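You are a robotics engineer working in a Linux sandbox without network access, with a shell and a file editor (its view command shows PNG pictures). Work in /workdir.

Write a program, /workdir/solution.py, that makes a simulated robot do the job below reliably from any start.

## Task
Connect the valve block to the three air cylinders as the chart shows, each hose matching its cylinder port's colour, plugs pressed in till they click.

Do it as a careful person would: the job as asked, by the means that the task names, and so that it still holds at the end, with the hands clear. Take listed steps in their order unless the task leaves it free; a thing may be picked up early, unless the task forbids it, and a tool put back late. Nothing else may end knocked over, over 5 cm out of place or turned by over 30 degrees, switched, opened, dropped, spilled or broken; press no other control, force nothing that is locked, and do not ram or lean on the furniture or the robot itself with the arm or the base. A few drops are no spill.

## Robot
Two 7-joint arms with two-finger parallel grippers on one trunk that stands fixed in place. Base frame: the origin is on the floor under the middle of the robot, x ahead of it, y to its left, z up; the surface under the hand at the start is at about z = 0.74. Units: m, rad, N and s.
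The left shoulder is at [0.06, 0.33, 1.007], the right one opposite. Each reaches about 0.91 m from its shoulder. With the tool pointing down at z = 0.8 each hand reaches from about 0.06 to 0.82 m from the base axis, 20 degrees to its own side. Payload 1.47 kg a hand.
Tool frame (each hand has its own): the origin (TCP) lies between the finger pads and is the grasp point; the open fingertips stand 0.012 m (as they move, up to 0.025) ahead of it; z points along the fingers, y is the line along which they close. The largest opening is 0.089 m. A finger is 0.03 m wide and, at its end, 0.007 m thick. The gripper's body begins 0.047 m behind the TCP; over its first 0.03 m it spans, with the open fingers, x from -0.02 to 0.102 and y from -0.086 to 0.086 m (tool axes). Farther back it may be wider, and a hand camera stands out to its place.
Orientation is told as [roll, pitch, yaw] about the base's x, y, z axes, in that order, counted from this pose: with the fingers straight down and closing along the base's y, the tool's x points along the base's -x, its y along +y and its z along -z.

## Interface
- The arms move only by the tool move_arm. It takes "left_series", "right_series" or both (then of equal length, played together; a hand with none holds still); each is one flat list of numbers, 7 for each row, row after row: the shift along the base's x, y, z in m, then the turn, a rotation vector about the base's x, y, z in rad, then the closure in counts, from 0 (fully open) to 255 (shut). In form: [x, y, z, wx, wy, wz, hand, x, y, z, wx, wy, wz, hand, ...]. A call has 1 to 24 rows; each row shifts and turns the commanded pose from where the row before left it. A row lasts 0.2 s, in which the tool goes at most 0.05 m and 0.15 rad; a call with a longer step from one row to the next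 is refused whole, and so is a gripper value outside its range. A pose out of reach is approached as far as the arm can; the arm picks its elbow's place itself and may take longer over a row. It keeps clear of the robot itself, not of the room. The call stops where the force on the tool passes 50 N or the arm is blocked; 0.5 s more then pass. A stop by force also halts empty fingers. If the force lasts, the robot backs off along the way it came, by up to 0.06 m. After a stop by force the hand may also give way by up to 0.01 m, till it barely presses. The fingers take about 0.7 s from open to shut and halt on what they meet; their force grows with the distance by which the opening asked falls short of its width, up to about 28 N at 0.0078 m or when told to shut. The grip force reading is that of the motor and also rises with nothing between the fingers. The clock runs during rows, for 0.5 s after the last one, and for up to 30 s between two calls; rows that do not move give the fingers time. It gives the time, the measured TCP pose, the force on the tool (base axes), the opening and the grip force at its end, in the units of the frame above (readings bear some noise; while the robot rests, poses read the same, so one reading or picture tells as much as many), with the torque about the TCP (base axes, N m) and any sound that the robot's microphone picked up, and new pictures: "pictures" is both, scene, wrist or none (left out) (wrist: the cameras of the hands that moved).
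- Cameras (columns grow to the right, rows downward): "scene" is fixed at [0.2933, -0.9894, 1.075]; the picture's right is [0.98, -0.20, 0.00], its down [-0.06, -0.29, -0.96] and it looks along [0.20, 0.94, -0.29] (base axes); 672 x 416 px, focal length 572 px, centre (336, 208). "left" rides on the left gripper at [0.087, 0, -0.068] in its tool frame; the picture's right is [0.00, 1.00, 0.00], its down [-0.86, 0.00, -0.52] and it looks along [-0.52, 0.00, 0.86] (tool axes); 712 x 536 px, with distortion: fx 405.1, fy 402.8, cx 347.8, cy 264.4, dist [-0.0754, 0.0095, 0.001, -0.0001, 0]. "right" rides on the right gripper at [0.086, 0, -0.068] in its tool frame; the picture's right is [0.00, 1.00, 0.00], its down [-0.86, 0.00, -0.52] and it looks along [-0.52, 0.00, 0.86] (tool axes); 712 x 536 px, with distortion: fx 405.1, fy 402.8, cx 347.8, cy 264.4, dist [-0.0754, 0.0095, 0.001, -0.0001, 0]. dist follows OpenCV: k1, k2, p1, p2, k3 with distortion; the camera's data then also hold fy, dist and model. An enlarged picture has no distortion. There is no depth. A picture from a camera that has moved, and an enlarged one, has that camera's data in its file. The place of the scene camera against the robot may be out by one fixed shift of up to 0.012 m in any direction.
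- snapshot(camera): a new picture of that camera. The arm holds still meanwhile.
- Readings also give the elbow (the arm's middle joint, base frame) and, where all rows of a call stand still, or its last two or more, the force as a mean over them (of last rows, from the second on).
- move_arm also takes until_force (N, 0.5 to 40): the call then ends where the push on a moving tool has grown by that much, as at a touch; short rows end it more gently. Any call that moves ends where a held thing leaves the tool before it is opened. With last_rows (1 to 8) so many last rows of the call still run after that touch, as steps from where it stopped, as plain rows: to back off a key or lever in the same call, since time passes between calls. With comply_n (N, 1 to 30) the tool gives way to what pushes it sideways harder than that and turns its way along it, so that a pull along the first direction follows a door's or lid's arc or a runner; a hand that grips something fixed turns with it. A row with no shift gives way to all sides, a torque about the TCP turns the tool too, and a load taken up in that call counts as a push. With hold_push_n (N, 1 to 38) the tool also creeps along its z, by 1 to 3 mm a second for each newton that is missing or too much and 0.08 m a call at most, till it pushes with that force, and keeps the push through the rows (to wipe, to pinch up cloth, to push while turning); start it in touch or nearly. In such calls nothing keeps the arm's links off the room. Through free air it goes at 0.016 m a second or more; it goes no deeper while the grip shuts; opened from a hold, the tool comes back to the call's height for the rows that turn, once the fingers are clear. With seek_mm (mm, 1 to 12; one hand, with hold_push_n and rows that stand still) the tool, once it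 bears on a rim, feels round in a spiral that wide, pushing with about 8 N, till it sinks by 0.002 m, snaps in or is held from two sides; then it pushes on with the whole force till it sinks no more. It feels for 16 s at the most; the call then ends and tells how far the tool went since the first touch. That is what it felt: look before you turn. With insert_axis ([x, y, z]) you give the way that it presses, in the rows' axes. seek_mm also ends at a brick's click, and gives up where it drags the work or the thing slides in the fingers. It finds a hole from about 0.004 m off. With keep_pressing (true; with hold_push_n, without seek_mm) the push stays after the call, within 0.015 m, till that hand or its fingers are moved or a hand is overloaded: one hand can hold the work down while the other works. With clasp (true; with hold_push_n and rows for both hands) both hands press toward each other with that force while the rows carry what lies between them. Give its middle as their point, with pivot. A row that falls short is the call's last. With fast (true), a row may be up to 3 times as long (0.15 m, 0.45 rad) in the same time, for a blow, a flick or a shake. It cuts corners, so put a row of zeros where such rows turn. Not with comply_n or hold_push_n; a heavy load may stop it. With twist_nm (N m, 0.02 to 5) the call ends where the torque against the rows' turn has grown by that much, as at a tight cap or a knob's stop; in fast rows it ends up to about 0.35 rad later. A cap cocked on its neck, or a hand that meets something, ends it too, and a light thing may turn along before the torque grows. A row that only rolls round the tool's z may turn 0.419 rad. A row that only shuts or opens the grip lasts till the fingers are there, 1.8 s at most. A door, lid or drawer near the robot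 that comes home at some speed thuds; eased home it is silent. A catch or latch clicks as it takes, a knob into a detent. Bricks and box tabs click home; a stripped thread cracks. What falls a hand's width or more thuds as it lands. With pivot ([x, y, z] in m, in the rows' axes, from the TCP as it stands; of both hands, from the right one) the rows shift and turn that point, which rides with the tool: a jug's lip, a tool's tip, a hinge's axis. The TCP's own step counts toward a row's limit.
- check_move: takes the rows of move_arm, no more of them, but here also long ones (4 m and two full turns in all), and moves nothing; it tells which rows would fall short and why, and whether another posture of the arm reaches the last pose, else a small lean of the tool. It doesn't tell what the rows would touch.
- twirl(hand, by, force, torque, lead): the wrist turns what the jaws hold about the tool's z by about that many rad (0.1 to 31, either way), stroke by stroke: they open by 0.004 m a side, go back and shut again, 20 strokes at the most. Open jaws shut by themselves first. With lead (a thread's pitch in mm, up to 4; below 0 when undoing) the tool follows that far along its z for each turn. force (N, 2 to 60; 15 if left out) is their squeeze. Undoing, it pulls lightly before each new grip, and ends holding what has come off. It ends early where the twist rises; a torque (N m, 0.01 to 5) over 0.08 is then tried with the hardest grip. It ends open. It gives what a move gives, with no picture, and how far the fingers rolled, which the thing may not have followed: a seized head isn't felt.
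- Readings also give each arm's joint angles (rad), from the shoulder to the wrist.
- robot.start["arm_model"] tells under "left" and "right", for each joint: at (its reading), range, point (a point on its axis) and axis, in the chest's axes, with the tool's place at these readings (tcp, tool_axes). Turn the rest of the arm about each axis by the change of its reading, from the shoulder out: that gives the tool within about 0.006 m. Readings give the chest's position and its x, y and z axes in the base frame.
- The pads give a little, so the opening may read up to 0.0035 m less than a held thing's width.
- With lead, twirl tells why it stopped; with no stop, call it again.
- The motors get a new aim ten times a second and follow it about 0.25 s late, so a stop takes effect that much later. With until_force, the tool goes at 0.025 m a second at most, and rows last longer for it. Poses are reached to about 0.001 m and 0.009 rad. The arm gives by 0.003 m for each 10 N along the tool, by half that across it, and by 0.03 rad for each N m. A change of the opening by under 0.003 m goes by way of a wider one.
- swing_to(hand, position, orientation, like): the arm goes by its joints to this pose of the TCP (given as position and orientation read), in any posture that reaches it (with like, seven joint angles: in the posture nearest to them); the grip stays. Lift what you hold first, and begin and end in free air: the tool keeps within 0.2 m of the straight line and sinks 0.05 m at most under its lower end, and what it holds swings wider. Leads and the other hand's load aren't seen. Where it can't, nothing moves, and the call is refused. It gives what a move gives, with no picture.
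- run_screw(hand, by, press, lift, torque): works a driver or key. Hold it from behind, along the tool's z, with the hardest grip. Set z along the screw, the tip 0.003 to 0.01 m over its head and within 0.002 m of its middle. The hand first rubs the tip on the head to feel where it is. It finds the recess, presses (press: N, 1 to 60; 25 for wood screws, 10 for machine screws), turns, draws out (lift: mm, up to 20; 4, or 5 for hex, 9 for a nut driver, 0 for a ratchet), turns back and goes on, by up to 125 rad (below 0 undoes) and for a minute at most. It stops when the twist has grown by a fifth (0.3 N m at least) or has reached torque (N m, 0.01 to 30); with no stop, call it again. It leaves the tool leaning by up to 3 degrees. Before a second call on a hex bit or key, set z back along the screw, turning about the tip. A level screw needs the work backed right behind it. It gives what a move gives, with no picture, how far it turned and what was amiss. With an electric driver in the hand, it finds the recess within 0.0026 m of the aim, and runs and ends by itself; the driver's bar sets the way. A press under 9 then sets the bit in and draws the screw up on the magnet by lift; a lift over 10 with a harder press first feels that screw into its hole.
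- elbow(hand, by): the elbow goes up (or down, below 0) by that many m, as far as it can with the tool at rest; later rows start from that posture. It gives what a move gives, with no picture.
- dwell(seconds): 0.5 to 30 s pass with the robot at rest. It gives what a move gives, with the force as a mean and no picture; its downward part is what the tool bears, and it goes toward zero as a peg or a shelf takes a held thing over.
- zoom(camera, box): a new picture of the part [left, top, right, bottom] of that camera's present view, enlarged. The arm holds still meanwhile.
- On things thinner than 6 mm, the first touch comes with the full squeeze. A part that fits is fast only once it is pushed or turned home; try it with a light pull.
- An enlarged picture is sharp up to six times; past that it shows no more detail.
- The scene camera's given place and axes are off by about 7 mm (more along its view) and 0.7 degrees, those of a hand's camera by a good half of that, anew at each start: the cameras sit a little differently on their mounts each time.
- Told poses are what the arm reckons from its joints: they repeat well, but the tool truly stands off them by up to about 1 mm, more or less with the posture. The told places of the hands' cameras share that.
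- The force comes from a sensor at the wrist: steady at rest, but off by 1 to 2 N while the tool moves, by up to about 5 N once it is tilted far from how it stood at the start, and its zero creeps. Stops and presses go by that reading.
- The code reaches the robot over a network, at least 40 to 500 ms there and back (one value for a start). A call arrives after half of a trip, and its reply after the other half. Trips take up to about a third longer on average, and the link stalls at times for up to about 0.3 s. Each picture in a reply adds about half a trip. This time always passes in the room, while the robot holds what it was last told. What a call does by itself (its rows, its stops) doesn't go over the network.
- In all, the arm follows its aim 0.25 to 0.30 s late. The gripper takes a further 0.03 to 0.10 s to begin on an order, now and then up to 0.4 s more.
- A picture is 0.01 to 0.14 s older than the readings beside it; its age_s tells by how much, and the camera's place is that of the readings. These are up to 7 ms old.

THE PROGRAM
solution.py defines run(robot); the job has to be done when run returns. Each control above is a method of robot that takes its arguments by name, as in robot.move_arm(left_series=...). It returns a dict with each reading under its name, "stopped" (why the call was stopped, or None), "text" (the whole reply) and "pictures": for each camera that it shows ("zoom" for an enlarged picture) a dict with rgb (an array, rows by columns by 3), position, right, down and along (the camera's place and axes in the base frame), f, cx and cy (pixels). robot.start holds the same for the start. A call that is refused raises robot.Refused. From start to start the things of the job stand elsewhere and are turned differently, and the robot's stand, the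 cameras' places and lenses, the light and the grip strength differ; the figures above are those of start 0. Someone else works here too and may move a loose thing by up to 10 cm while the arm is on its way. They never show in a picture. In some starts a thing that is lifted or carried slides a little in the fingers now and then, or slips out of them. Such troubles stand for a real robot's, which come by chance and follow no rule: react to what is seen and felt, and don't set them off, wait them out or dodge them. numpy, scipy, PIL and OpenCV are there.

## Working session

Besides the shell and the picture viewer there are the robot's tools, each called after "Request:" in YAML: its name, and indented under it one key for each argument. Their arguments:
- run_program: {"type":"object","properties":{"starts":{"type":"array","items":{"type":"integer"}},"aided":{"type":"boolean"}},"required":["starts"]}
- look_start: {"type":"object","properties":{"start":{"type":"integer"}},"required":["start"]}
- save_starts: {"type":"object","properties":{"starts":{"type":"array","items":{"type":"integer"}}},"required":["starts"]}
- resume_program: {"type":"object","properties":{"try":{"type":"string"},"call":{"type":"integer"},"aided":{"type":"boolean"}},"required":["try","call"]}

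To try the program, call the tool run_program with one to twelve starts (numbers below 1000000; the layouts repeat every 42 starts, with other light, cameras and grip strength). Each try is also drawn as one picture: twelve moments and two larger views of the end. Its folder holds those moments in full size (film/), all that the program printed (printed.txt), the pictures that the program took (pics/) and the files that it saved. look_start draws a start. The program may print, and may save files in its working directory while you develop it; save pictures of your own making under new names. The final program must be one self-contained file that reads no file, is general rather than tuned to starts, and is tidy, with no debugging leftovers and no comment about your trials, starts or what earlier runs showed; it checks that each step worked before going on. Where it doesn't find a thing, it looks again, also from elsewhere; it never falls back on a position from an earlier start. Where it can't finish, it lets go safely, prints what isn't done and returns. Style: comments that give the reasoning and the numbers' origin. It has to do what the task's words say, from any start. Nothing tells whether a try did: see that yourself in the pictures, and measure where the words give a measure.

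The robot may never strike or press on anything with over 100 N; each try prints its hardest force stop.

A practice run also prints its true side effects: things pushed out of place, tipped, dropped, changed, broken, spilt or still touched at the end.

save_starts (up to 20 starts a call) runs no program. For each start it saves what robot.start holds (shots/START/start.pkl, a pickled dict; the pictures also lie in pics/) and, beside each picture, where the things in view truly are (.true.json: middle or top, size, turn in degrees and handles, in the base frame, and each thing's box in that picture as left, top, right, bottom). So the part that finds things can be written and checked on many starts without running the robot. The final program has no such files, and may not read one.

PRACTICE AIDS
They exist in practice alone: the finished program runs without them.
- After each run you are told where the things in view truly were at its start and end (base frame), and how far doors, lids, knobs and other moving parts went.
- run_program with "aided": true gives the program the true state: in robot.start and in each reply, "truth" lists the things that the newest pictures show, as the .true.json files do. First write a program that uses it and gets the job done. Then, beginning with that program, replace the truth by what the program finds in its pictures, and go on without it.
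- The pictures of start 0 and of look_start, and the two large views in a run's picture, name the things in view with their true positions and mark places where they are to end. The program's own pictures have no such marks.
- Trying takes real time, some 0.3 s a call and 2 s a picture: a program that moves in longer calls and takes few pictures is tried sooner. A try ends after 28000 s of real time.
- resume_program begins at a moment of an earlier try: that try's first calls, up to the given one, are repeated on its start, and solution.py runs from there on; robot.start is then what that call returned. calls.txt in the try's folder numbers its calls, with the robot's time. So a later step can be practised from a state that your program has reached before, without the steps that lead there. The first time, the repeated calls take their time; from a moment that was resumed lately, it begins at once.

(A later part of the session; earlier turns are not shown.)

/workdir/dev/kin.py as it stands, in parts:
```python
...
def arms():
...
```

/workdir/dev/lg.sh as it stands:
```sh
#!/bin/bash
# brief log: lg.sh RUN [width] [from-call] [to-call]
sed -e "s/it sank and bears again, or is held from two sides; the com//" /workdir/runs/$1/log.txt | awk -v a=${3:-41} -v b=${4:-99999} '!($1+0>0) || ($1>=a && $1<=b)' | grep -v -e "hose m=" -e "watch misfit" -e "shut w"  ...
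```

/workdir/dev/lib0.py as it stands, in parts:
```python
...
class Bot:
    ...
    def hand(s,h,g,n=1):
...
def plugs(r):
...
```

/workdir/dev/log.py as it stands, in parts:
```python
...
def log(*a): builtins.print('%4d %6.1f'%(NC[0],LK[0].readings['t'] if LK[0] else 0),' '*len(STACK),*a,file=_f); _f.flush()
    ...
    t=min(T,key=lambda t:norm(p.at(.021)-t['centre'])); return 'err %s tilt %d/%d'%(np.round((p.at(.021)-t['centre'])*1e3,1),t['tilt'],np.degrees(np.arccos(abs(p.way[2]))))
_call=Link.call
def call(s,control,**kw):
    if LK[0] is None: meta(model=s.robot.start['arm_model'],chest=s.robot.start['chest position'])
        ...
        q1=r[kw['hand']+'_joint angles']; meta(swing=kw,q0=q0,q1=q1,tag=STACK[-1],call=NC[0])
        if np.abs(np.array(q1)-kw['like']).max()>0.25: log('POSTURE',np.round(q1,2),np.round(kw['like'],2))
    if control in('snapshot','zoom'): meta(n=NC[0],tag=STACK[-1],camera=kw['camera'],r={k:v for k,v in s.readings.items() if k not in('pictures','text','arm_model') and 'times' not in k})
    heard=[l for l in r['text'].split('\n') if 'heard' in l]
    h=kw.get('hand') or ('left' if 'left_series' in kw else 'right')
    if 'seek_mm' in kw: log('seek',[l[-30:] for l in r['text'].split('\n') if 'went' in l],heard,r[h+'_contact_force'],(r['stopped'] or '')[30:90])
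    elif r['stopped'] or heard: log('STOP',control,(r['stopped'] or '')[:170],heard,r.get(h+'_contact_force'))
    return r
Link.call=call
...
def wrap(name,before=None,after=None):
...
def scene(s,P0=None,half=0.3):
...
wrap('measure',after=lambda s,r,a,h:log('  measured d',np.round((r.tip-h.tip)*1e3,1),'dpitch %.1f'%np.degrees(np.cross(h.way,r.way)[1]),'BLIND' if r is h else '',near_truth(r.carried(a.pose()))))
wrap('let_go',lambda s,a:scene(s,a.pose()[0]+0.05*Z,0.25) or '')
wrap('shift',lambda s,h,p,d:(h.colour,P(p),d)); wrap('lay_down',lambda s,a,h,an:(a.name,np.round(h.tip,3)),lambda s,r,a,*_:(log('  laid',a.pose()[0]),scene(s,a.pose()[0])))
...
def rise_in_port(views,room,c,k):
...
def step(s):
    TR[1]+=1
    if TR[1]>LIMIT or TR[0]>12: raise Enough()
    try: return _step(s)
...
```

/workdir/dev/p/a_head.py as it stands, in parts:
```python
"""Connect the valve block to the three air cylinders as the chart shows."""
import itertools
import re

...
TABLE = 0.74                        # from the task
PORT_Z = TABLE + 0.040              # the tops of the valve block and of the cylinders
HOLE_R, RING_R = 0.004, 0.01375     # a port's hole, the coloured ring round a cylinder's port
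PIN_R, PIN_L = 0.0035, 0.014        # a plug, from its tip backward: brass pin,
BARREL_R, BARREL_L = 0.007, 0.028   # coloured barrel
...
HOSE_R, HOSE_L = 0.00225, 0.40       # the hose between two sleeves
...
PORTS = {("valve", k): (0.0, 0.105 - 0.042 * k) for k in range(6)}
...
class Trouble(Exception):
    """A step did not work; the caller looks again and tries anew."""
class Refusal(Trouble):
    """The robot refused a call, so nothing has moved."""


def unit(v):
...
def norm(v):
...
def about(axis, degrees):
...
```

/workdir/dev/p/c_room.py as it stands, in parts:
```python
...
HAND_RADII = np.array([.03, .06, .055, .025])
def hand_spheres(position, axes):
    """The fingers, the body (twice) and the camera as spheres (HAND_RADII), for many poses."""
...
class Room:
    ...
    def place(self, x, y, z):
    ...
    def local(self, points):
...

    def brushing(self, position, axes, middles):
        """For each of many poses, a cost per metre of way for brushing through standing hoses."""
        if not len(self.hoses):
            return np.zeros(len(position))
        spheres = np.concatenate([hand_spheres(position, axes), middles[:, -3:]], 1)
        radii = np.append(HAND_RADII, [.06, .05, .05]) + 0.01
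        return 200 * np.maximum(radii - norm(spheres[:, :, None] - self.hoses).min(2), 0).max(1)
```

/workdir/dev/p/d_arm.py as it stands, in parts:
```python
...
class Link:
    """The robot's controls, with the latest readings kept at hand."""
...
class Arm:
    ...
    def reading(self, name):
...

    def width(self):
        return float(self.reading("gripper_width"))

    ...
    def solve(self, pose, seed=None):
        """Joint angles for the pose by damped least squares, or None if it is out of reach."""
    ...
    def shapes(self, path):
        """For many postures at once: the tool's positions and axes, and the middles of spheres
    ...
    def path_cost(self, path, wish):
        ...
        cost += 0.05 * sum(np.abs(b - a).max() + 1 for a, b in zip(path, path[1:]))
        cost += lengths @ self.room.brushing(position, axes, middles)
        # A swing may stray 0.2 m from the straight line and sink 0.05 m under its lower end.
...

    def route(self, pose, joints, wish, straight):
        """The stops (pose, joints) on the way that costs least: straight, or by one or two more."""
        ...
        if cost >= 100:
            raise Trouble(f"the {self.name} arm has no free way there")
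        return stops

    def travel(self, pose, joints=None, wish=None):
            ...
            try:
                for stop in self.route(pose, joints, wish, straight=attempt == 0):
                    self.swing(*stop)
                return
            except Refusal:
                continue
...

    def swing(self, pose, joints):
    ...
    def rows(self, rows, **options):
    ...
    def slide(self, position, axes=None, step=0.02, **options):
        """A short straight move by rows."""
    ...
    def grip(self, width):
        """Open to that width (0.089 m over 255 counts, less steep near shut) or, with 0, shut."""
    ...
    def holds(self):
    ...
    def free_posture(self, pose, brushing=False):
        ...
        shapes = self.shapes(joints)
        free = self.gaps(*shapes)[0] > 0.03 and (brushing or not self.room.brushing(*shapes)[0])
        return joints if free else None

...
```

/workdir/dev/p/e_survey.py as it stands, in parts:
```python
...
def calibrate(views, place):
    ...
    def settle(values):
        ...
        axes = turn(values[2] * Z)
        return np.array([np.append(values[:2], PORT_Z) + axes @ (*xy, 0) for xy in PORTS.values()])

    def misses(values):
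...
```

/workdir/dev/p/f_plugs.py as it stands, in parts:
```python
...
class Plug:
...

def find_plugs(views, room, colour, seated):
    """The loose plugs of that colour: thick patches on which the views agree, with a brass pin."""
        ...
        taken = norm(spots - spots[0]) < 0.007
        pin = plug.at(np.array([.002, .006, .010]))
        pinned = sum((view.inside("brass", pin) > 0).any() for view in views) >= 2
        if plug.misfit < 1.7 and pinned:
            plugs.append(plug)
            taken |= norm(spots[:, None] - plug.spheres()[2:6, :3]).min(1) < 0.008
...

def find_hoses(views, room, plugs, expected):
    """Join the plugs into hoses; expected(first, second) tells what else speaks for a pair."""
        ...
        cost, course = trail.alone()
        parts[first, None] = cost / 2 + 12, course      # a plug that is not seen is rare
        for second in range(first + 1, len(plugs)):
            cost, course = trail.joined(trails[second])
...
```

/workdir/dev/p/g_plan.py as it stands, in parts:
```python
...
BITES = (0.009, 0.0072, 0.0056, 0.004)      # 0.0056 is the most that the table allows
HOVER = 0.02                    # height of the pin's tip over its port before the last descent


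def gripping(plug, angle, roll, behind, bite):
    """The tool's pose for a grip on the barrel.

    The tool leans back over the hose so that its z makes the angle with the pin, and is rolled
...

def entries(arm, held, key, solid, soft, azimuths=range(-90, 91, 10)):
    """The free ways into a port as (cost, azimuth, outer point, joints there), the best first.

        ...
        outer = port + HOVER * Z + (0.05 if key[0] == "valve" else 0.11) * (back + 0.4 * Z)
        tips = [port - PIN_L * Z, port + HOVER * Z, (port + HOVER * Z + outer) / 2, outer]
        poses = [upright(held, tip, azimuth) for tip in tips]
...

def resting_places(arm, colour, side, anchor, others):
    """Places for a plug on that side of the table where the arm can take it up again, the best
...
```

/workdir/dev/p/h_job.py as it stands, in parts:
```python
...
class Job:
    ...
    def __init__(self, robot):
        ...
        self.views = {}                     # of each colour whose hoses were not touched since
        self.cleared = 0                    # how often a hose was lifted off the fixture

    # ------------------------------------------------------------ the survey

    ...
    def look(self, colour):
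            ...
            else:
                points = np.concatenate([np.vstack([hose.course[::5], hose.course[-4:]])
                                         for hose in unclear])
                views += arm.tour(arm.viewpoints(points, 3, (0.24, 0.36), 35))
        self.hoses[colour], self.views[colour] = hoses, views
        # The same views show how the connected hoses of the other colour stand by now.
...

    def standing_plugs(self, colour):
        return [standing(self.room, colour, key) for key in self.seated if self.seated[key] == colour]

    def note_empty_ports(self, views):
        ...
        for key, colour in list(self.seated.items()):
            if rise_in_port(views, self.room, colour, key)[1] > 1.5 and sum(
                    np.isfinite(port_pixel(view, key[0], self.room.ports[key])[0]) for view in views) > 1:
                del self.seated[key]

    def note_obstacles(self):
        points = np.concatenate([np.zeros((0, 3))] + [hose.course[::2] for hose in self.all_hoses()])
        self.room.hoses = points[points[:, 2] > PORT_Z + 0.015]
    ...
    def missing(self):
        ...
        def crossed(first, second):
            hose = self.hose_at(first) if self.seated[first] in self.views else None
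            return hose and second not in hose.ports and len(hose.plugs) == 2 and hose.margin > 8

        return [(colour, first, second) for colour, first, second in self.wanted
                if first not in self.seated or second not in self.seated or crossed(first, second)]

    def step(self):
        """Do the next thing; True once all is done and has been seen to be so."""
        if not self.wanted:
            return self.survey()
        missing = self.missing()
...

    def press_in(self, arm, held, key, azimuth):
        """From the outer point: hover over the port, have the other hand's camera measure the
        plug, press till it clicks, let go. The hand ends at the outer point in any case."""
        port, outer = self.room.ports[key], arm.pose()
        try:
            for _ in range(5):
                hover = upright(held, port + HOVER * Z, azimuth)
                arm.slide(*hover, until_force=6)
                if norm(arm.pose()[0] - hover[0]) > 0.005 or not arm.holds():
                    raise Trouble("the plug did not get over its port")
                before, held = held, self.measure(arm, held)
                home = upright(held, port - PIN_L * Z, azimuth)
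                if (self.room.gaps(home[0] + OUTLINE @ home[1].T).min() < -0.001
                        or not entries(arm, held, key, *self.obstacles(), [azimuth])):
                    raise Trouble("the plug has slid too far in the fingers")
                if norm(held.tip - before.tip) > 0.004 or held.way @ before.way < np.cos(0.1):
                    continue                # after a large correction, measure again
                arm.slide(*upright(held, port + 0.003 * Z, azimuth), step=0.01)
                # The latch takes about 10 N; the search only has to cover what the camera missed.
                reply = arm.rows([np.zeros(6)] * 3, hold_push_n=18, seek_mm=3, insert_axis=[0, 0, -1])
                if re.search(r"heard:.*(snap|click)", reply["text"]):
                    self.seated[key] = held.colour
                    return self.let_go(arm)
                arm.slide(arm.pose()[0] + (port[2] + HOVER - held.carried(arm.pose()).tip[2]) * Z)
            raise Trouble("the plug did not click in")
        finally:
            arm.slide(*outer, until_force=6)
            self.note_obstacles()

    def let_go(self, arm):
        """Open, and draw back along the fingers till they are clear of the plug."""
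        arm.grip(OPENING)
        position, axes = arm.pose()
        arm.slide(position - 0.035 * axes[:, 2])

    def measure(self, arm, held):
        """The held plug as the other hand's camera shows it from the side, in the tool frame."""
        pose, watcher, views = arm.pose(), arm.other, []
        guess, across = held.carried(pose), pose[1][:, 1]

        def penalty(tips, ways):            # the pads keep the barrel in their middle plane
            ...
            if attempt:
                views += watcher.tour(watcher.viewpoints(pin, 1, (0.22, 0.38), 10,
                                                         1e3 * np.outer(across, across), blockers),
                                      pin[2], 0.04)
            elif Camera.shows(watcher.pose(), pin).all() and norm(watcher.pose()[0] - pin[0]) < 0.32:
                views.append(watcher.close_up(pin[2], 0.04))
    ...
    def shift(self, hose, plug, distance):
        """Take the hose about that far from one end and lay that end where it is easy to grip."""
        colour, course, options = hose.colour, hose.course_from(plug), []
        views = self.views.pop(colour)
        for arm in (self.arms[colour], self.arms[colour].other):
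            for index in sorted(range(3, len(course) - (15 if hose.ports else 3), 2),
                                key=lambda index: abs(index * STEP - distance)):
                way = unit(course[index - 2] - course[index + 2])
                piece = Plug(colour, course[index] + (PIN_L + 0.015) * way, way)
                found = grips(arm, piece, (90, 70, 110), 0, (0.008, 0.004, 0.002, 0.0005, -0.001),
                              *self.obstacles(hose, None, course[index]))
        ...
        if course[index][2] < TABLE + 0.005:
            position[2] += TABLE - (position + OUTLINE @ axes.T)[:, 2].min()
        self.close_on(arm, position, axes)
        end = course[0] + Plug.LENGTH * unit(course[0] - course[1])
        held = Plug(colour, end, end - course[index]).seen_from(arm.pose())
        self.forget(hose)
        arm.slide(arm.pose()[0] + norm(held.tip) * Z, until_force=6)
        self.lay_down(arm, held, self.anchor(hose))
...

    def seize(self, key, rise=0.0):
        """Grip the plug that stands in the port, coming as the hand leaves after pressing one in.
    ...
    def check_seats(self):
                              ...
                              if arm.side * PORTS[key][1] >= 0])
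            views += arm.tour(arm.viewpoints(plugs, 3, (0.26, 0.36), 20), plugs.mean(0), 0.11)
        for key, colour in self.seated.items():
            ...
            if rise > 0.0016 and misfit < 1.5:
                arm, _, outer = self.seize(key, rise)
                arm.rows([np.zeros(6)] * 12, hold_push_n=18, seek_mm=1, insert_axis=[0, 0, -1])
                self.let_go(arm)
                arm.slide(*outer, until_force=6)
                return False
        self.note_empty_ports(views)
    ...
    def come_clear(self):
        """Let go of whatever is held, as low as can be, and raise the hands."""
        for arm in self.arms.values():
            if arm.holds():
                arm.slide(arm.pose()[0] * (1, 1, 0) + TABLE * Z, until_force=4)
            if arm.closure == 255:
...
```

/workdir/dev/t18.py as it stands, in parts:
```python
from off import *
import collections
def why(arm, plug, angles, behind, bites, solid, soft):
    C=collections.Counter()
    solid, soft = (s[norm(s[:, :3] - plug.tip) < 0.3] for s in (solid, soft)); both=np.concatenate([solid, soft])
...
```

```bash
cd /workdir/dev; for s in 0 3 5 15 21; do echo == $s; ./lg.sh 017_start$s 130 | grep -v -e " look " -e measured -e REFUSED -e press_in -e "take_plug" -e " laid" -e "lay_down" -e " connect" | tail -n +4 | head -42; done
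```

```text
== 0
 453 1069.6 POSTURE [ 1.35 0.06 0.24 2.05 -1.05 1.58 2.12] [ 1.6 0.06 -0.02 2.06 -1.04 1.56 2.12]
 544 1310.9 check_seats 
 562 1356.2 END real 1741 s
== 3
 298 553.4 TROUBLE the plug did not get over its port
 326 600.0 shift (blue, None, 0.08)
 328 613.6 TROUBLE the hose is no longer where it was
 355 666.0 shift (blue, None, 0.08)
 359 684.3 TROUBLE the hose is no longer where it was
 388 734.1 shift (blue, None, 0.08)
 390 748.6 TROUBLE the hose is no longer where it was
 414 794.1 shift (blue, None, 0.08)
 418 814.6 TROUBLE the hose is no longer where it was
 449 878.5 shift (blue, None, 0.08)
 451 896.5 TROUBLE the hose is no longer where it was
 481 956.0 shift (blue, None, 0.08)
 484 975.7 TROUBLE the hose is no longer where it was
 509 1023.3 shift (blue, None, 0.08)
 511 1040.2 TROUBLE the hose is no longer where it was
 536 1087.0 shift (blue, < [ 0.657 -0.035 0.769] [-0.23 0.02 -0.97] 1.15>, 0.03)
 546 1117.5 TROUBLE the left arm was stopped on its way
 547 1119.9 STOP move_arm stopped in row 3 (left hand): the force on the tool changed by as much as was asked; the commanded pose 
 572 1167.7 shift (blue, None, 0.08)
 580 1195.4 TROUBLE the hose slipped out of the fingers
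 605 1242.1 shift (blue, None, 0.08)
 608 1260.1 TROUBLE the hose is no longer where it was
 608 1260.1 ENOUGH real 1815 s
== 5
 346 781.6 POSTURE [ 0.68 -0.01 -0.25 2.76 0.4 -0.46 -0.12] [ 0.42 -0.01 0. 2.76 0.38 -0.45 -0.11]
 376 845.8 TROUBLE the fingers did not close on the barrel
 389 869.4 shift (blue, < [0.58 0.383 0.747] [-0.28 0.96 0. ] 0.97>, 0.03)
 395 892.9 TROUBLE the hose slipped out of the fingers
 416 940.3 TROUBLE the left arm was stopped on its way
 431 962.7 shift (blue, < [0.588 0.357 0.747] [-0.13 0.99 -0. ] 0.70>, 0.2)
 439 997.4 TROUBLE the hose slipped out of the fingers
 520 1201.9 TROUBLE the plug has slid too far in the fingers
 574 1335.9 TROUBLE the plug has slid too far in the fingers
 617 1455.2 seek [ch: [0.0022, -0.0037, -0.0161]] [] [0.2, -0.5, 4.4] 
 629 1482.5 TROUBLE the plug has slid too far in the fingers
 666 1585.1 seek [uch: [0.0001, -0.0003, -0.008]] [] [0.9, -1.8, 3.0] 
 683 1618.4 TROUBLE the plug did not click in
 725 1714.2 seek [ touch: [0.0005, 0.0, -0.0078]] [] [0.6, -1.3, 3.0] 
 737 1741.9 TROUBLE the plug has slid too far in the fingers
 778 1851.1 seek [ch: [0.0005, -0.0006, -0.0096]] [] [0.1, -1.8, 2.8] 
 791 1876.0 seek [ouch: [0.0022, 0.007, -0.0104]] [] [0.5, -1.4, 2.9] 
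 804 1919.0 seek [ch: [0.0009, -0.0037, -0.0002]] [] [1.6, 1.8, 9.6] 
 814 1942.0 TROUBLE the plug did not click in
 814 1942.0 ENOUGH real 2705 s
== 15
 207 394.4 TROUBLE the fingers did not close on the barrel
 240 464.1 TROUBLE the plug has slid too far in the fingers
 271 524.4 TROUBLE the plug has slid too far in the fingers
 340 655.0 shift (blue, < [0.666 0.276 0.75 ] [ 0.3 0.92 -0.25] 0.80>, 0.03)
 345 676.4 TROUBLE the fingers met something on their way down
 404 802.5 seek [uch: [0.0005, -0.0053, -0.014]] [] [-0.2, 0.2, 0.9] 
 407 807.1 TROUBLE the plug did not get over its port
 422 831.0 shift (red, < [ 0.635 -0.247 0.747] [-0.59 -0.81 -0. ] 0.52>, 0.2)
 428 854.2 TROUBLE there is no place to lay the hose down
 429 861.4 STOP move_arm stopped in row 8 (right hand): the force on the tool changed by as much as was asked; the commanded pose 
 452 910.7 TROUBLE the right arm was stopped on its way
 478 962.5 shift (red, < [ 0.654 -0.184 0.755] [-0.26 -0.87 -0.43] 0.50>, 0.2)
 485 991.4 TROUBLE the hose slipped out of the fingers
 506 1026.5 shift (red, < [ 0.654 -0.184 0.754] [-0.27 -0.87 -0.4 ] 0.57>, 0.2)
 643 1326.7 seek [uch: [0.0001, 0.0024, -0.0111]] [] [0.7, 2.6, -1.1] m
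 654 1342.7 seek [uch: [0.0006, 0.0026, -0.0078]] [] [0.6, 2.9, -0.5] m
 665 1363.5 seek [t touch: [0.0, 0.0027, -0.008]] [] [0.0, 3.1, 0.0] m
 678 1388.3 TROUBLE the plug has slid too far in the fingers
 714 1463.9 STOP swing_to stopped (left hand): the force on the tool passed its limit at 50 N (the readings are from after the sto
 714 1463.9 TROUBLE the left arm was stopped on its way
 715 1466.1 STOP move_arm stopped in row 2 (left hand): the force on the tool changed by as much as was asked; the commanded pose 
 716 1467.8 ENOUGH real 2226 s
== 21
 126 289.6 shift (blue, < [0.65 0.059 0.747] [-1. -0.05 -0. ] 0.59>, 0.03)
 199 452.9 shift (blue, < [0.558 0.181 0.75 ] [-0.26 0.94 -0.21] 0.72>, 0.03)
 300 722.7 seek [ch: [-0.0015, -0.001, -0.0043]] [] [-0.9, 0.7, 8.6] 
 307 740.4 POSTURE [ 0.05 0.26 -0.04 2.14 -0.48 0.71 -0.97] [ 0.04 0.36 -0.04 2.01 -0.71 0.97 -0.99]
 307 740.4 TROUBLE the right arm was stopped on its way
 320 764.4 shift (red, < [ 0.624 -0.209 0.763] [-0.65 -0.01 -0.76] 1.47>, 0.03)
 327 791.8 POSTURE [ 0.17 0.92 0. 0.9 -0.26 1.54 0.55] [ 0.18 0.52 -0.14 1.75 -0.89 0.58 -0.04]
 327 791.8 STOP swing_to stopped (right hand): the force on the tool passed its limit at 56 N (the readings are from after the sto
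 327 791.8 TROUBLE the right arm was stopped on its way
 328 795.1 STOP move_arm stopped in row 4 (right hand): the force on the tool changed by as much as was asked; the commanded pose 
 356 868.2 shift (red, None, 0.08)
 362 891.9 STOP move_arm stopped in row 2 (right hand): the force on the tool changed by as much as was asked; the commanded pose 
 363 894.9 POSTURE [ 0.28 0.66 -0.02 1.41 -0.28 1.55 0.52] [ 0.34 0.61 -0.08 1.54 -0.58 1.59 0.5 ]
 363 894.9 STOP swing_to stopped (right hand): the force on the tool passed its limit at 59 N (the readings are from after the sto
 363 894.9 TROUBLE the right arm was stopped on its way
 388 952.4 shift (red, None, 0.08)
 394 979.3 STOP move_arm stopped in row 4 (right hand): the force on the tool changed by as much as was asked; the commanded pose 
 395 982.6 TROUBLE the right arm was stopped on its way
 396 984.9 STOP move_arm stopped in row 2 (right hand): the force on the tool changed by as much as was asked; the commanded pose 
 422 1052.5 shift (red, < [ 0.664 -0.239 0.765] [ 0.29 0.43 -0.85] 0.89>, 0.2)
 428 1083.5 TROUBLE the hose slipped out of the fingers
 442 1118.5 POSTURE [ 0.54 -0.04 -0.27 2.46 -0.93 0.38 1.57] [ 0.25 -0.03 0.02 2.46 -0.92 0.36 1.56]
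 453 1149.5 shift (red, None, 0.08)
 460 1182.1 TROUBLE the hose slipped out of the fingers
 486 1247.2 shift (red, None, 0.08)
 492 1277.9 TROUBLE the hose slipped out of the fingers
 519 1341.0 shift (red, None, 0.08)
 525 1363.1 STOP move_arm stopped in row 2 (right hand): the force on the tool changed by as much as was asked; the commanded pose
 526 1366.4 STOP swing_to [heard: pop] [0.1, 0.6, 0.3]
 586 1520.5 POSTURE [ 0.24 -0.03 -0.31 1.95 0.46 1.14 -0.07] [-0.07 -0.02 -0. 1.95 0.47 1.14 -0.07]
 593 1540.3 shift (red, < [ 0.621 -0.222 0.75 ] [-0.68 0.68 -0.27] 0.95>, 0.03)
 629 1647.8 shift (red, None, 0.08)
 632 1662.7 TROUBLE the hose is no longer where it was
 660 1726.8 shift (red, None, 0.08)
 662 1741.1 TROUBLE the hose is no longer where it was
 690 1808.4 shift (red, None, 0.08)
 692 1823.4 TROUBLE the hose is no longer where it was
 716 1881.0 shift (red, None, 0.08)
 718 1897.5 TROUBLE the hose is no longer where it was
 742 1961.2 shift (red, None, 0.08)
 750 1995.1 TROUBLE the hose slipped out of the fingers
 776 2060.8 shift (red, None, 0.08)
```

```bash
cd /workdir/dev; cp -r p p_v017; python3 - <<'EOF'
import re
def sub(f,a,b,n=1):
    s=open(f).read(); assert s.count(a)>=1,(f,a); assert n!=1 or s.count(a)==1,(f,a,s.count(a)); open(f,'w').write(s.replace(a,b))
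# --- head
sub('p/a_head.py','''HOLE_R, RING_R = 0.004, 0.01375     # a port's hole, the coloured ring round a cylinder's port
''','''HOLE_R, RING_R = 0.004, 0.01375     # a port's hole, the coloured ring round a cylinder's port,
RAISED = {"valve": 0.00185, "red": 0.0015, "blue": 0.0015}      # which show this far above the tops
''')
sub('p/a_head.py','import itertools\n','import collections\nimport itertools\n')
sub('p/e_survey.py','''        return np.array([np.append(values[:2], PORT_Z) + axes @ (*xy, 0) for xy in PORTS.values()])
''','''        return np.array([np.append(values[:2], PORT_Z) + axes @ (*xy, RAISED[kind])
                         for (kind, _), xy in PORTS.items()])
''')
# --- room
sub('p/c_room.py','''    def brushing(self, position, axes, middles):
        """For each of many poses, a cost per metre of way for brushing through standing hoses."""
        if not len(self.hoses):
            return np.zeros(len(position))
        spheres = np.concatenate([hand_spheres(position, axes), middles[:, -3:]], 1)
        radii = np.append(HAND_RADII, [.06, .05, .05]) + 0.01
        return 200 * np.maximum(radii - norm(spheres[:, :, None] - self.hoses).min(2), 0).max(1)
''','''    def brushing(self, position, axes, middles, wary):
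        """For each of many poses, a cost per metre of way for brushing through standing hoses.

        These sway and are not always seen, so a wary hand shuns all the space they may fill."""
        spheres = np.concatenate([hand_spheres(position, axes), middles[:, -3:]], 1)
        radii = np.append(HAND_RADII, [.06, .05, .05])
        near = radii + 0.01 - norm(spheres[:, :, None] - self.hoses).min(2, initial=9)
        cost = 200 * np.maximum(near, 0).max(1)
        if wary and len(self.posts):
            out = np.abs(self.local(spheres) - (.08, 0, .86)) - (.11, .19, .125)
            gaps = norm(np.maximum(out, 0)) + np.minimum(out.max(2), 0)
            cost += 50 * np.maximum(radii - gaps, 0).max(1)
        return cost
''')
# --- arm
sub('p/d_arm.py','self.room.brushing(position, axes, middles)','self.room.brushing(position, axes, middles, wary=wish is None)')
sub('p/d_arm.py','not self.room.brushing(*shapes)[0])','not self.room.brushing(*shapes, True)[0])')
sub('p/d_arm.py','''    def width(self):
''','''    def force(self):
        return self.reading("contact_force")

    def width(self):
''')
# --- plugs
sub('p/f_plugs.py','''        pin = plug.at(np.array([.002, .006, .010]))
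        pinned = sum((view.inside("brass", pin) > 0).any() for view in views) >= 2
        if plug.misfit < 1.7 and pinned:
''','''        shown, due = np.sum([pin_seen(view, plug) for view in views], 0)
        # A plug that stands on its pin between the cylinders shows that pin to hardly any view.
        if plug.misfit < (1.7 if shown >= 2 else 1.3 if shown >= due // 2 else 0):
''')
sub('p/f_plugs.py','''def find_plugs(views''','''def pin_seen(view, plug):
    """Whether the view shows brass where the plug's pin is, and whether it ought to."""
    brass = view.inside("brass", plug.at(np.array([.002, .006, .010])))
    from_behind = plug.way @ unit(plug.tip - view.position) > 0.85
    return (brass > 0).any(), np.isfinite(brass[1]) and not from_behind


def find_plugs(views''')
sub('p/f_plugs.py','''def find_hoses(views''','''def borne_out(views, colour, course):
    """The course as far as the views show a hose on it."""
    inside = np.array([view.inside(colour, course) for view in views])
    shown = (inside > -0.0005).sum(0) >= np.maximum(0.6 * np.isfinite(inside).sum(0), 2)
    lost = np.convolve(~shown, np.ones(6), "valid") >= 5
    return course[:max(lost.argmax(), 6)] if lost.any() else course


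def find_hoses(views''')
sub('p/f_plugs.py','''        parts[first, None] = cost / 2 + 12, course      # a plug that is not seen is rare
''','''        # A plug that is not seen is rare.
        parts[first, None] = cost / 2 + 12, borne_out(views, plugs[first].colour, course)
''')
# --- plan
sub('p/g_plan.py','def entries(arm, held, key, solid, soft, azimuths=range(-90, 91, 10)):','def entries(arm, held, key, solid, soft, azimuths=range(-90, 91, 10), depth=PIN_L):')
sub('p/g_plan.py','tips = [port - PIN_L * Z,','tips = [port - depth * Z,')
s=open('p/g_plan.py').read(); i=s.index('def resting_places')
s=s[:i]+'''def resting_places(arm, colour, reach, anchor, others):
    """Places for a plug on the arm's side of the table where it can take it up again, the best
    first. The hose is held at that reach behind the plug's tip; the anchor is the port that
    holds its other end, if any; others are spheres to keep away from."""
    room, places = arm.room, []
    for _ in range(1000):
        tip = room.place(arm.chance.uniform(-0.08, 0.2), arm.side * arm.chance.uniform(0.17, 0.48),
                         TABLE + BARREL_R)
        if anchor is None:
            twist = arm.chance.uniform(-110, 110)
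            way, cost = about(Z, twist) @ -X, abs(twist) / 80
        else:
            # A hose lies slack, and stays put, if its plug points away at about 0.27 m.
            out, twist = (tip - anchor) * (1, 1, 0), arm.chance.uniform(-50, 50)
            way, cost = about(Z, twist) @ unit(out), ((norm(out) - 0.27) / 0.05) ** 2 + abs(twist) / 60
        plug = Plug(colour, tip, way)
        line = plug.at(np.array([0, 0.02, 0.04, 0.07, 0.11, max(reach, 0.11)])) + 0.02 * Z
        free = min(norm(line[:3, None] - others[:, :3]).min(initial=9), 0.06)
        clear = min(room.gaps(line + 0.01 * Z).min(), 0.035)
        # A released plug springs aside, so the wrist should have 0.1 m of its reach to spare.
        stretch = norm(plug.at(max(reach, 0.17)) + 0.21 * Z - arm.points[0]) - 0.62
        places.append((cost + 80 * (0.06 - free) + 200 * (0.035 - clear) + 40 * max(stretch, 0), plug))
    for _, plug in sorted(places, key=lambda place: place[0])[:250]:
        position, axes = gripping(plug, ANGLES[0], 0, BEHIND, 0.0056)
        if arm.free_posture((position + 0.04 * Z, axes), brushing=True) is not None:
            yield plug
'''
open('p/g_plan.py','w').write(s)
# --- job
J='p/h_job.py'
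sub(J,'''        self.cleared = 0                    # how often a hose was lifted off the fixture
''','''        self.cleared = 0                    # how often a hose was lifted off the fixture
        self.tries = collections.Counter()  # for each port, the effort spent on a hose's second end
''')
sub(J,'''                points = np.concatenate([np.vstack([hose.course[::5], hose.course[-4:]])
                                         for hose in unclear])
                views += arm.tour(arm.viewpoints(points, 3, (0.24, 0.36), 35))
''','''                points = np.concatenate([self.whereabouts(hose) for hose in unclear])
                middle = (points.min(0) + points.max(0)) / 2
                views += arm.tour(arm.viewpoints(points, 3, (0.28, 0.45), 35),
                                  middle, norm(points - middle).max() + 0.02)
''')
sub(J,'''    def standing_plugs(self, colour):
''','''    def whereabouts(self, hose):
        """Points along a hose and, if a plug is missing, round where its course ends."""
        around = hose.course[-1] + np.random.default_rng(0).normal(0, 0.03, (40, 3))
        around = around[self.room.gaps(around) > 0.003] if len(hose.plugs) < 2 else around[:0]
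        return np.concatenate([hose.course[::5], around[:15]])

    def standing_plugs(self, colour):
''')
sub(J,'''            if rise_in_port(views, self.room, colour, key)[1] > 1.5 and sum(
                    np.isfinite(port_pixel(view, key[0], self.room.ports[key])[0]) for view in views) > 1:
''','''            hole = self.room.ports[key] + RAISED[key[0]] * Z
            if rise_in_port(views, self.room, colour, key)[1] > 1.5 and sum(
                    np.isfinite(port_pixel(view, key[0], hole)[0]) for view in views) > 1:
''')
sub(J,'''            hose = self.hose_at(first)
            if len(hose.plugs) < 2:
                return self.shift(hose, None, 0.08)
            if len(hose.ports) == 2:
                return self.pull_out(next(key for key in hose.ports if key != first))
''','''            hose = self.hose_at(first)
            if len(hose.ports) == 2:
                return self.pull_out(next(key for key in hose.ports if key != first))
            self.tries[second] += 3 - len(hose.plugs)
            if self.tries[second] > 6:      # the free end is not to be had: begin this hose anew
                del self.tries[second]
                return self.pull_out(first)
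            if len(hose.plugs) < 2:
                return self.shift(hose, None, 0.02)
''')
s=open(J).read(); i=s.index('    def press_in'); k=s.index('    def let_go')
s=s[:i]+'''    def press_in(self, arm, held, key, azimuth):
        """From the outer point: hover over the port, have the other hand's camera measure the
        plug, press till it clicks, let go. The hand ends at the outer point in any case."""
        port, outer, usual, depth = self.room.ports[key], arm.pose(), held, 0
        try:
            for offset in SEARCH:
                held = self.hover(arm, held, key, azimuth)
                offset = about(Z, azimuth) @ offset
                if depth < -0.002:          # a hose lay on the port: sweep it off with the pin
                    arm.slide(*upright(held, port + 5 * offset + 0.0015 * Z, azimuth), until_force=3)
                arm.slide(*upright(held, port + offset + 0.0015 * Z, azimuth), step=0.01)
                clicked, depth = self.press(arm, held)
                if not clicked and depth > HOLDING:
                    # The port holds the plug by now, so the fingers can take it anew.
                    held = usual
                    arm.grip(OPENING)
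                    arm.slide(*upright(held, port - min(depth, LATCH) * Z, azimuth), until_force=6)
                    arm.grip(0)
                    clicked, depth = self.press(arm, held)
                if clicked:
                    self.seated[key] = held.colour
                    return self.let_go(arm)
                arm.slide(arm.pose()[0] + (depth + HOVER) * Z, step=0.01)
            raise Trouble("the plug did not click in")
        finally:
            self.note_obstacles()
            self.withdraw(arm, outer)

    def hover(self, arm, held, key, azimuth):
        """Stand the plug over its port; gives it in the tool frame as it is measured there."""
        port = self.room.ports[key]
        for _ in range(4):
            pose = upright(held, port + HOVER * Z, azimuth)
            arm.slide(*pose, until_force=6)
            if norm(arm.pose()[0] - pose[0]) > 0.005 or not arm.holds():
                raise Trouble("the plug did not get over its port")
            before, held = held, self.measure(arm, held)
            position, axes = upright(held, port - LATCH * Z, azimuth)
            if (self.room.gaps(position + OUTLINE @ axes.T).min() < -0.002
                    or not entries(arm, held, key, *self.obstacles(), [azimuth], LATCH)):
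                break
            if norm(held.tip - before.tip) < 0.004 and held.way @ before.way > np.cos(0.1):
                return held                 # else measure again after the large correction
        raise Trouble("the plug has slid too far in the fingers")

    def press(self, arm, held):
        """Push the plug down a row at a time; gives whether it clicked and how deep its pin is.

        The arm gives about 1 mm for each N here. A pin that meets the chamfer slides in under
        5 N if the hand yields sideways, and the latch takes about 12 N."""
        rest, force, clicked = arm.force(), np.zeros(3), False
        for _ in range(20):
            reply = arm.rows([(*0.0006 * force[:2], -0.003, 0, 0, 0)])
            clicked |= bool(re.search(r"heard:.*(snap|click)", reply["text"]))
            force, depth = arm.force() - rest, PORT_Z - held.carried(arm.pose()).tip[2]
            if force[2] > (5 if clicked else 7 if depth < 0.0035 else 22) or depth > PIN_L + 0.006:
                break
        arm.rows([(*0.0006 * force[:2], 0.0009 * force[2], 0, 0, 0)])       # take the load off
        return clicked, depth

    def withdraw(self, arm, outer):
        """Back to the outer pose and, with empty fingers, farther out from among the hoses."""
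        arm.slide(*outer, until_force=6)
        farther = outer[0] - 0.06 * outer[1][:, 2], outer[1]
        joints = None if arm.holds() else arm.solve(farther, arm.joints())
        if joints is not None and arm.gaps(*arm.shapes(joints))[0] > 0.02:
            arm.slide(*farther, until_force=6)

'''+s[k:]
open(J,'w').write(s)
sub('p/g_plan.py','''HOVER = 0.02                    # height of the pin's tip over its port before the last descent
''','''HOVER = 0.02                    # height of the pin's tip over its port before the last descent
HOLDING, LATCH = 0.006, 0.009   # depths of the pin: the port holds it, it meets the latch
# Aims round a port, along and across the hand. The chamfer catches a pin from 1.3 mm off, and
# the camera that watches from the side is least sure across.
SEARCH = np.array([(0, 0, 0), (0, 2, 0), (0, -2, 0), (2, 0, 0), (-2, 0, 0), (0, 4, 0), (0, -4, 0)]) / 1000
''')
sub(J,'watcher.viewpoints(pin, 1, (0.22, 0.38), 10,','watcher.viewpoints(pin, 1, (0.22, 0.48), 10,')
sub(J,'norm(watcher.pose()[0] - pin[0]) < 0.32:','norm(watcher.pose()[0] - pin[0]) < 0.42:')
sub(J,'''        colour, course, options = hose.colour, hose.course_from(plug), []
        views = self.views.pop(colour)
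        for arm in (self.arms[colour], self.arms[colour].other):
            for index in sorted(range(3, len(course) - (15 if hose.ports else 3), 2),
                                key=lambda index: abs(index * STEP - distance)):
''','''        colour, course, options = hose.colour, hose.course_from(plug), []
        del self.views[colour]
        unseen = 0 if plug else max(HOSE_L - STEP * len(course), 0)
        # Where a port holds the other end, only the last third can be lifted clear and carried.
        last = min(int((HOSE_L / 3 - unseen) / STEP) if hose.ports else 99, len(course) - 3)
        for arm in (self.arms[colour], self.arms[colour].other):
            for index in sorted(range(3, last, 2), key=lambda index: abs(index * STEP - distance)):
''')
sub(J,'''            position[2] += TABLE - (position + OUTLINE @ axes.T)[:, 2].min()
''','''            position[2] += TABLE - 0.001 - (position + OUTLINE @ axes.T)[:, 2].min()
''')
sub(J,'''        end = course[0] + Plug.LENGTH * unit(course[0] - course[1])
''','''        end = course[0] + (min(unseen, 0.1) + Plug.LENGTH) * unit(course[0] - course[1])
''')
s=open(J).read(); i=s.index('        arm.slide(arm.pose()[0] + norm(held.tip) * Z, until_force=6)'); k=s.index('    def seize')
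s=s[:i]+'''        lifted = arm.pose()[0] + norm(held.tip) * Z
        if arm.slide(lifted, until_force=6)["stopped"]:
            arm.slide(position, axes, until_force=6)
            arm.grip(OPENING)
            raise Trouble("the hose is caught somewhere")
        self.lay_down(arm, held, self.anchor(hose))

    def lay_down(self, arm, held, anchor):
        """Lay the held end on a free part of the table, trailing out what hangs from the hand."""
        reach, refusals = norm(held.tip), 0
        for goal in resting_places(self.arms[held.colour], held.colour, reach, anchor,
                                   np.concatenate(self.obstacles())):
            position, axes = level(held, goal)
            above = position + max(reach - 0.06, 0) * goal.way + (reach + 0.02) * Z, axes
            joints = arm.free_posture(above, brushing=True)
            if (joints is None or arm.solve((position, axes), joints) is None
                    or self.room.gaps(position + OUTLINE @ axes.T).min() < 0.001):
                continue
            try:
                self.carry(arm, held, anchor, above, joints, max(above[0][2], 0.87))
            except Refusal:
                refusals += 1
                if refusals < 4:
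                    continue
                raise
            arm.slide(position, axes, until_force=6)
            arm.grip(OPENING)
            arm.slide(arm.pose()[0] + 0.05 * Z)
            return
        raise Trouble("there is no place to lay the hose down")

'''+s[k:]
open(J,'w').write(s)
sub('p/d_arm.py','raise Trouble(f"the {self.name} arm has no free way there")','raise Refusal(f"the {self.name} arm has no free way there")')
sub('p/d_arm.py','''            try:
                for stop in self.route(pose, joints, wish, straight=attempt == 0):
                    self.swing(*stop)
''','''            stops = self.route(pose, joints, wish, straight=attempt == 0)
            try:
                for stop in stops:
                    self.swing(*stop)
''')
sub('p/a_head.py','"""The robot refused a call, so nothing has moved."""','"""A move was not made because there is no way for it."""')
sub(J,'''        del self.seated[key]
        self.forget(hose)
        arm.slide(*outer, until_force=6)
''','''        del self.seated[key]
        self.forget(hose)
        self.withdraw(arm, outer)
''')
sub(J,'views += arm.tour(arm.viewpoints(plugs, 3, (0.26, 0.36), 20), plugs.mean(0), 0.11)','views += arm.tour(arm.viewpoints(plugs, 3, (0.28, 0.45), 20), plugs.mean(0), 0.11)')
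sub(J,'''                arm, _, outer = self.seize(key, rise)
                arm.rows([np.zeros(6)] * 12, hold_push_n=18, seek_mm=1, insert_axis=[0, 0, -1])
                self.let_go(arm)
                arm.slide(*outer, until_force=6)
''','''                arm, held, outer = self.seize(key, rise)
                self.press(arm, held)
                self.let_go(arm)
                self.withdraw(arm, outer)
''')
sub(J,'''        """Let go of whatever is held, as low as can be, and raise the hands."""
        for arm in self.arms.values():
            if arm.holds():
''','''        """Let go of whatever is held, low over the table beside the fixture, and raise the hands."""
        for arm in self.arms.values():
            if arm.holds():
                x, y, z = self.room.local(arm.pose()[0])
                if abs(y) < 0.2:
                    arm.slide(self.room.place(min(x, 0.05), 0.22 * arm.side, max(z, 0.86)), until_force=4)
''')
# --- log
L='log.py'
sub(L,'''        if np.abs(np.array(q1)-kw['like']).max()>0.25: log('POSTURE',np.round(q1,2),np.round(kw['like'],2))
''','''        if np.abs(np.array(q1)-kw['like']).max()>0.35: log('POSTURE',np.round(q1,2),np.round(kw['like'],2))
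        if norm(np.array(r[kw['hand']+'_position'])-kw['position'])>0.009: log('EARLY',repr(r['text'][:400]),r[kw['hand']+'_gripper_width'])
''')
sub(L,'''    if 'seek_mm' in kw: log('seek',[l[-30:] for l in r['text'].split('\\n') if 'went' in l],heard,r[h+'_contact_force'],(r['stopped'] or '')[30:90])
    elif r['stopped']''','''    if STACK[-1]=='press': PR.append((r[h+'_position'][2],r[h+'_contact_force'],'S' if heard else ''))
    elif r['stopped']''')
sub(L,"_call=Link.call\n","_call=Link.call; PR=[]\n")
sub(L,"wrap('let_go',","""_press=Job.press
def press(s,a,h):
    PR.clear(); F0=a.force(); p0=a.pose(); STACK.append('press')
    try: r=_press(s,a,h)
    finally: STACK.pop()
    t=h.carried(a.pose()).tip; k=min(s.room.ports,key=lambda k:norm(s.room.ports[k]-t)); e=s.room.ports[k]-t; y=a.pose()[1][:,1]
    log('  PRESS',a.name,r[0],'depth %.1f'%(r[1]*1e3),'off along %.1f across %.1f'%(e@np.cross(y,Z)*1e3,e@y*1e3),'Fend',np.round(a.force()-F0,1),'|',' '.join('%.0f/%.0f%s'%((p0[0][2]-z)*1e3,f[2]-F0[2],c) for z,f,c in PR))
    if not r[0]: scene(s,t,0.1)
    return r
Job.press=press
wrap('let_go',""")
sub(L,"TR[0]>12","TR[0]>14")
EOF
./mk.sh 80; sed -i "s/ -e \"snap'\"//" lg.sh; grep -n "def shift" -A48 p/h_job.py
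```

```text
1865 core.py
430:    def shift(self, hose, plug, distance):
431-        """Take the hose about that far from one end and lay that end where it is easy to grip."""
432-        colour, course, options = hose.colour, hose.course_from(plug), []
433-        del self.views[colour]
434-        unseen = 0 if plug else max(HOSE_L - STEP * len(course), 0)
435-        # Where a port holds the other end, only the last third can be lifted clear and carried.
436-        last = min(int((HOSE_L / 3 - unseen) / STEP) if hose.ports else 99, len(course) - 3)
437-        for arm in (self.arms[colour], self.arms[colour].other):
438-            for index in sorted(range(3, last, 2), key=lambda index: abs(index * STEP - distance)):
439-                way = unit(course[index - 2] - course[index + 2])
440-                piece = Plug(colour, course[index] + (PIN_L + 0.015) * way, way)
441-                found = grips(arm, piece, (90, 70, 110), 0, (0.008, 0.004, 0.002, 0.0005, -0.001),
442-                              *self.obstacles(hose, None, course[index]))
443-                options += [(cost + 10 * abs(index * STEP - distance) + arm.chance.uniform(0, 0.5),
444-                             arm, index, pose, joints) for cost, pose, joints in found[:1]]
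445-                if len(options) == 5:
446-                    break
447-            if options:
448-                break
449-        else:
450-            raise Trouble(f"a {colour} hose cannot be reached")
451-        _, arm, index, (position, axes), joints = min(options, key=lambda option: option[0])
452-        arm.other.park()
453-        arm.travel((position + 0.05 * Z, axes), joints)
454-        if arm.close_up(course[index], 0.04).inside(colour, course[index]) < -0.004:
455-            raise Trouble("the hose is no longer where it was")
456-        # The hose is so thin that the fingertips have to go right down to the table.
457-        if course[index][2] < TABLE + 0.005:
458-            position[2] += TABLE - 0.001 - (position + OUTLINE @ axes.T)[:, 2].min()
459-        self.close_on(arm, position, axes)
460-        end = course[0] + (min(unseen, 0.1) + Plug.LENGTH) * unit(course[0] - course[1])
461-        held = Plug(colour, end, end - course[index]).seen_from(arm.pose())
462-        self.forget(hose)
463-        lifted = arm.pose()[0] + norm(held.tip) * Z
464-        if arm.slide(lifted, until_force=6)["stopped"]:
465-            arm.slide(position, axes, until_force=6)
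466-            arm.grip(OPENING)
467-            raise Trouble("the hose is caught somewhere")
468-        self.lay_down(arm, held, self.anchor(hose))
469-
470-    def lay_down(self, arm, held, anchor):
471-        """Lay the held end on a free part of the table, trailing out what hangs from the hand."""
472-        reach, refusals = norm(held.tip), 0
473-        for goal in resting_places(self.arms[held.colour], held.colour, reach, anchor,
474-                                   np.concatenate(self.obstacles())):
475-            position, axes = level(held, goal)
476-            above = position + max(reach - 0.06, 0) * goal.way + (reach + 0.02) * Z, axes
477-            joints = arm.free_posture(above, brushing=True)
478-            if (joints is None or arm.solve((position, axes), joints) is None
```

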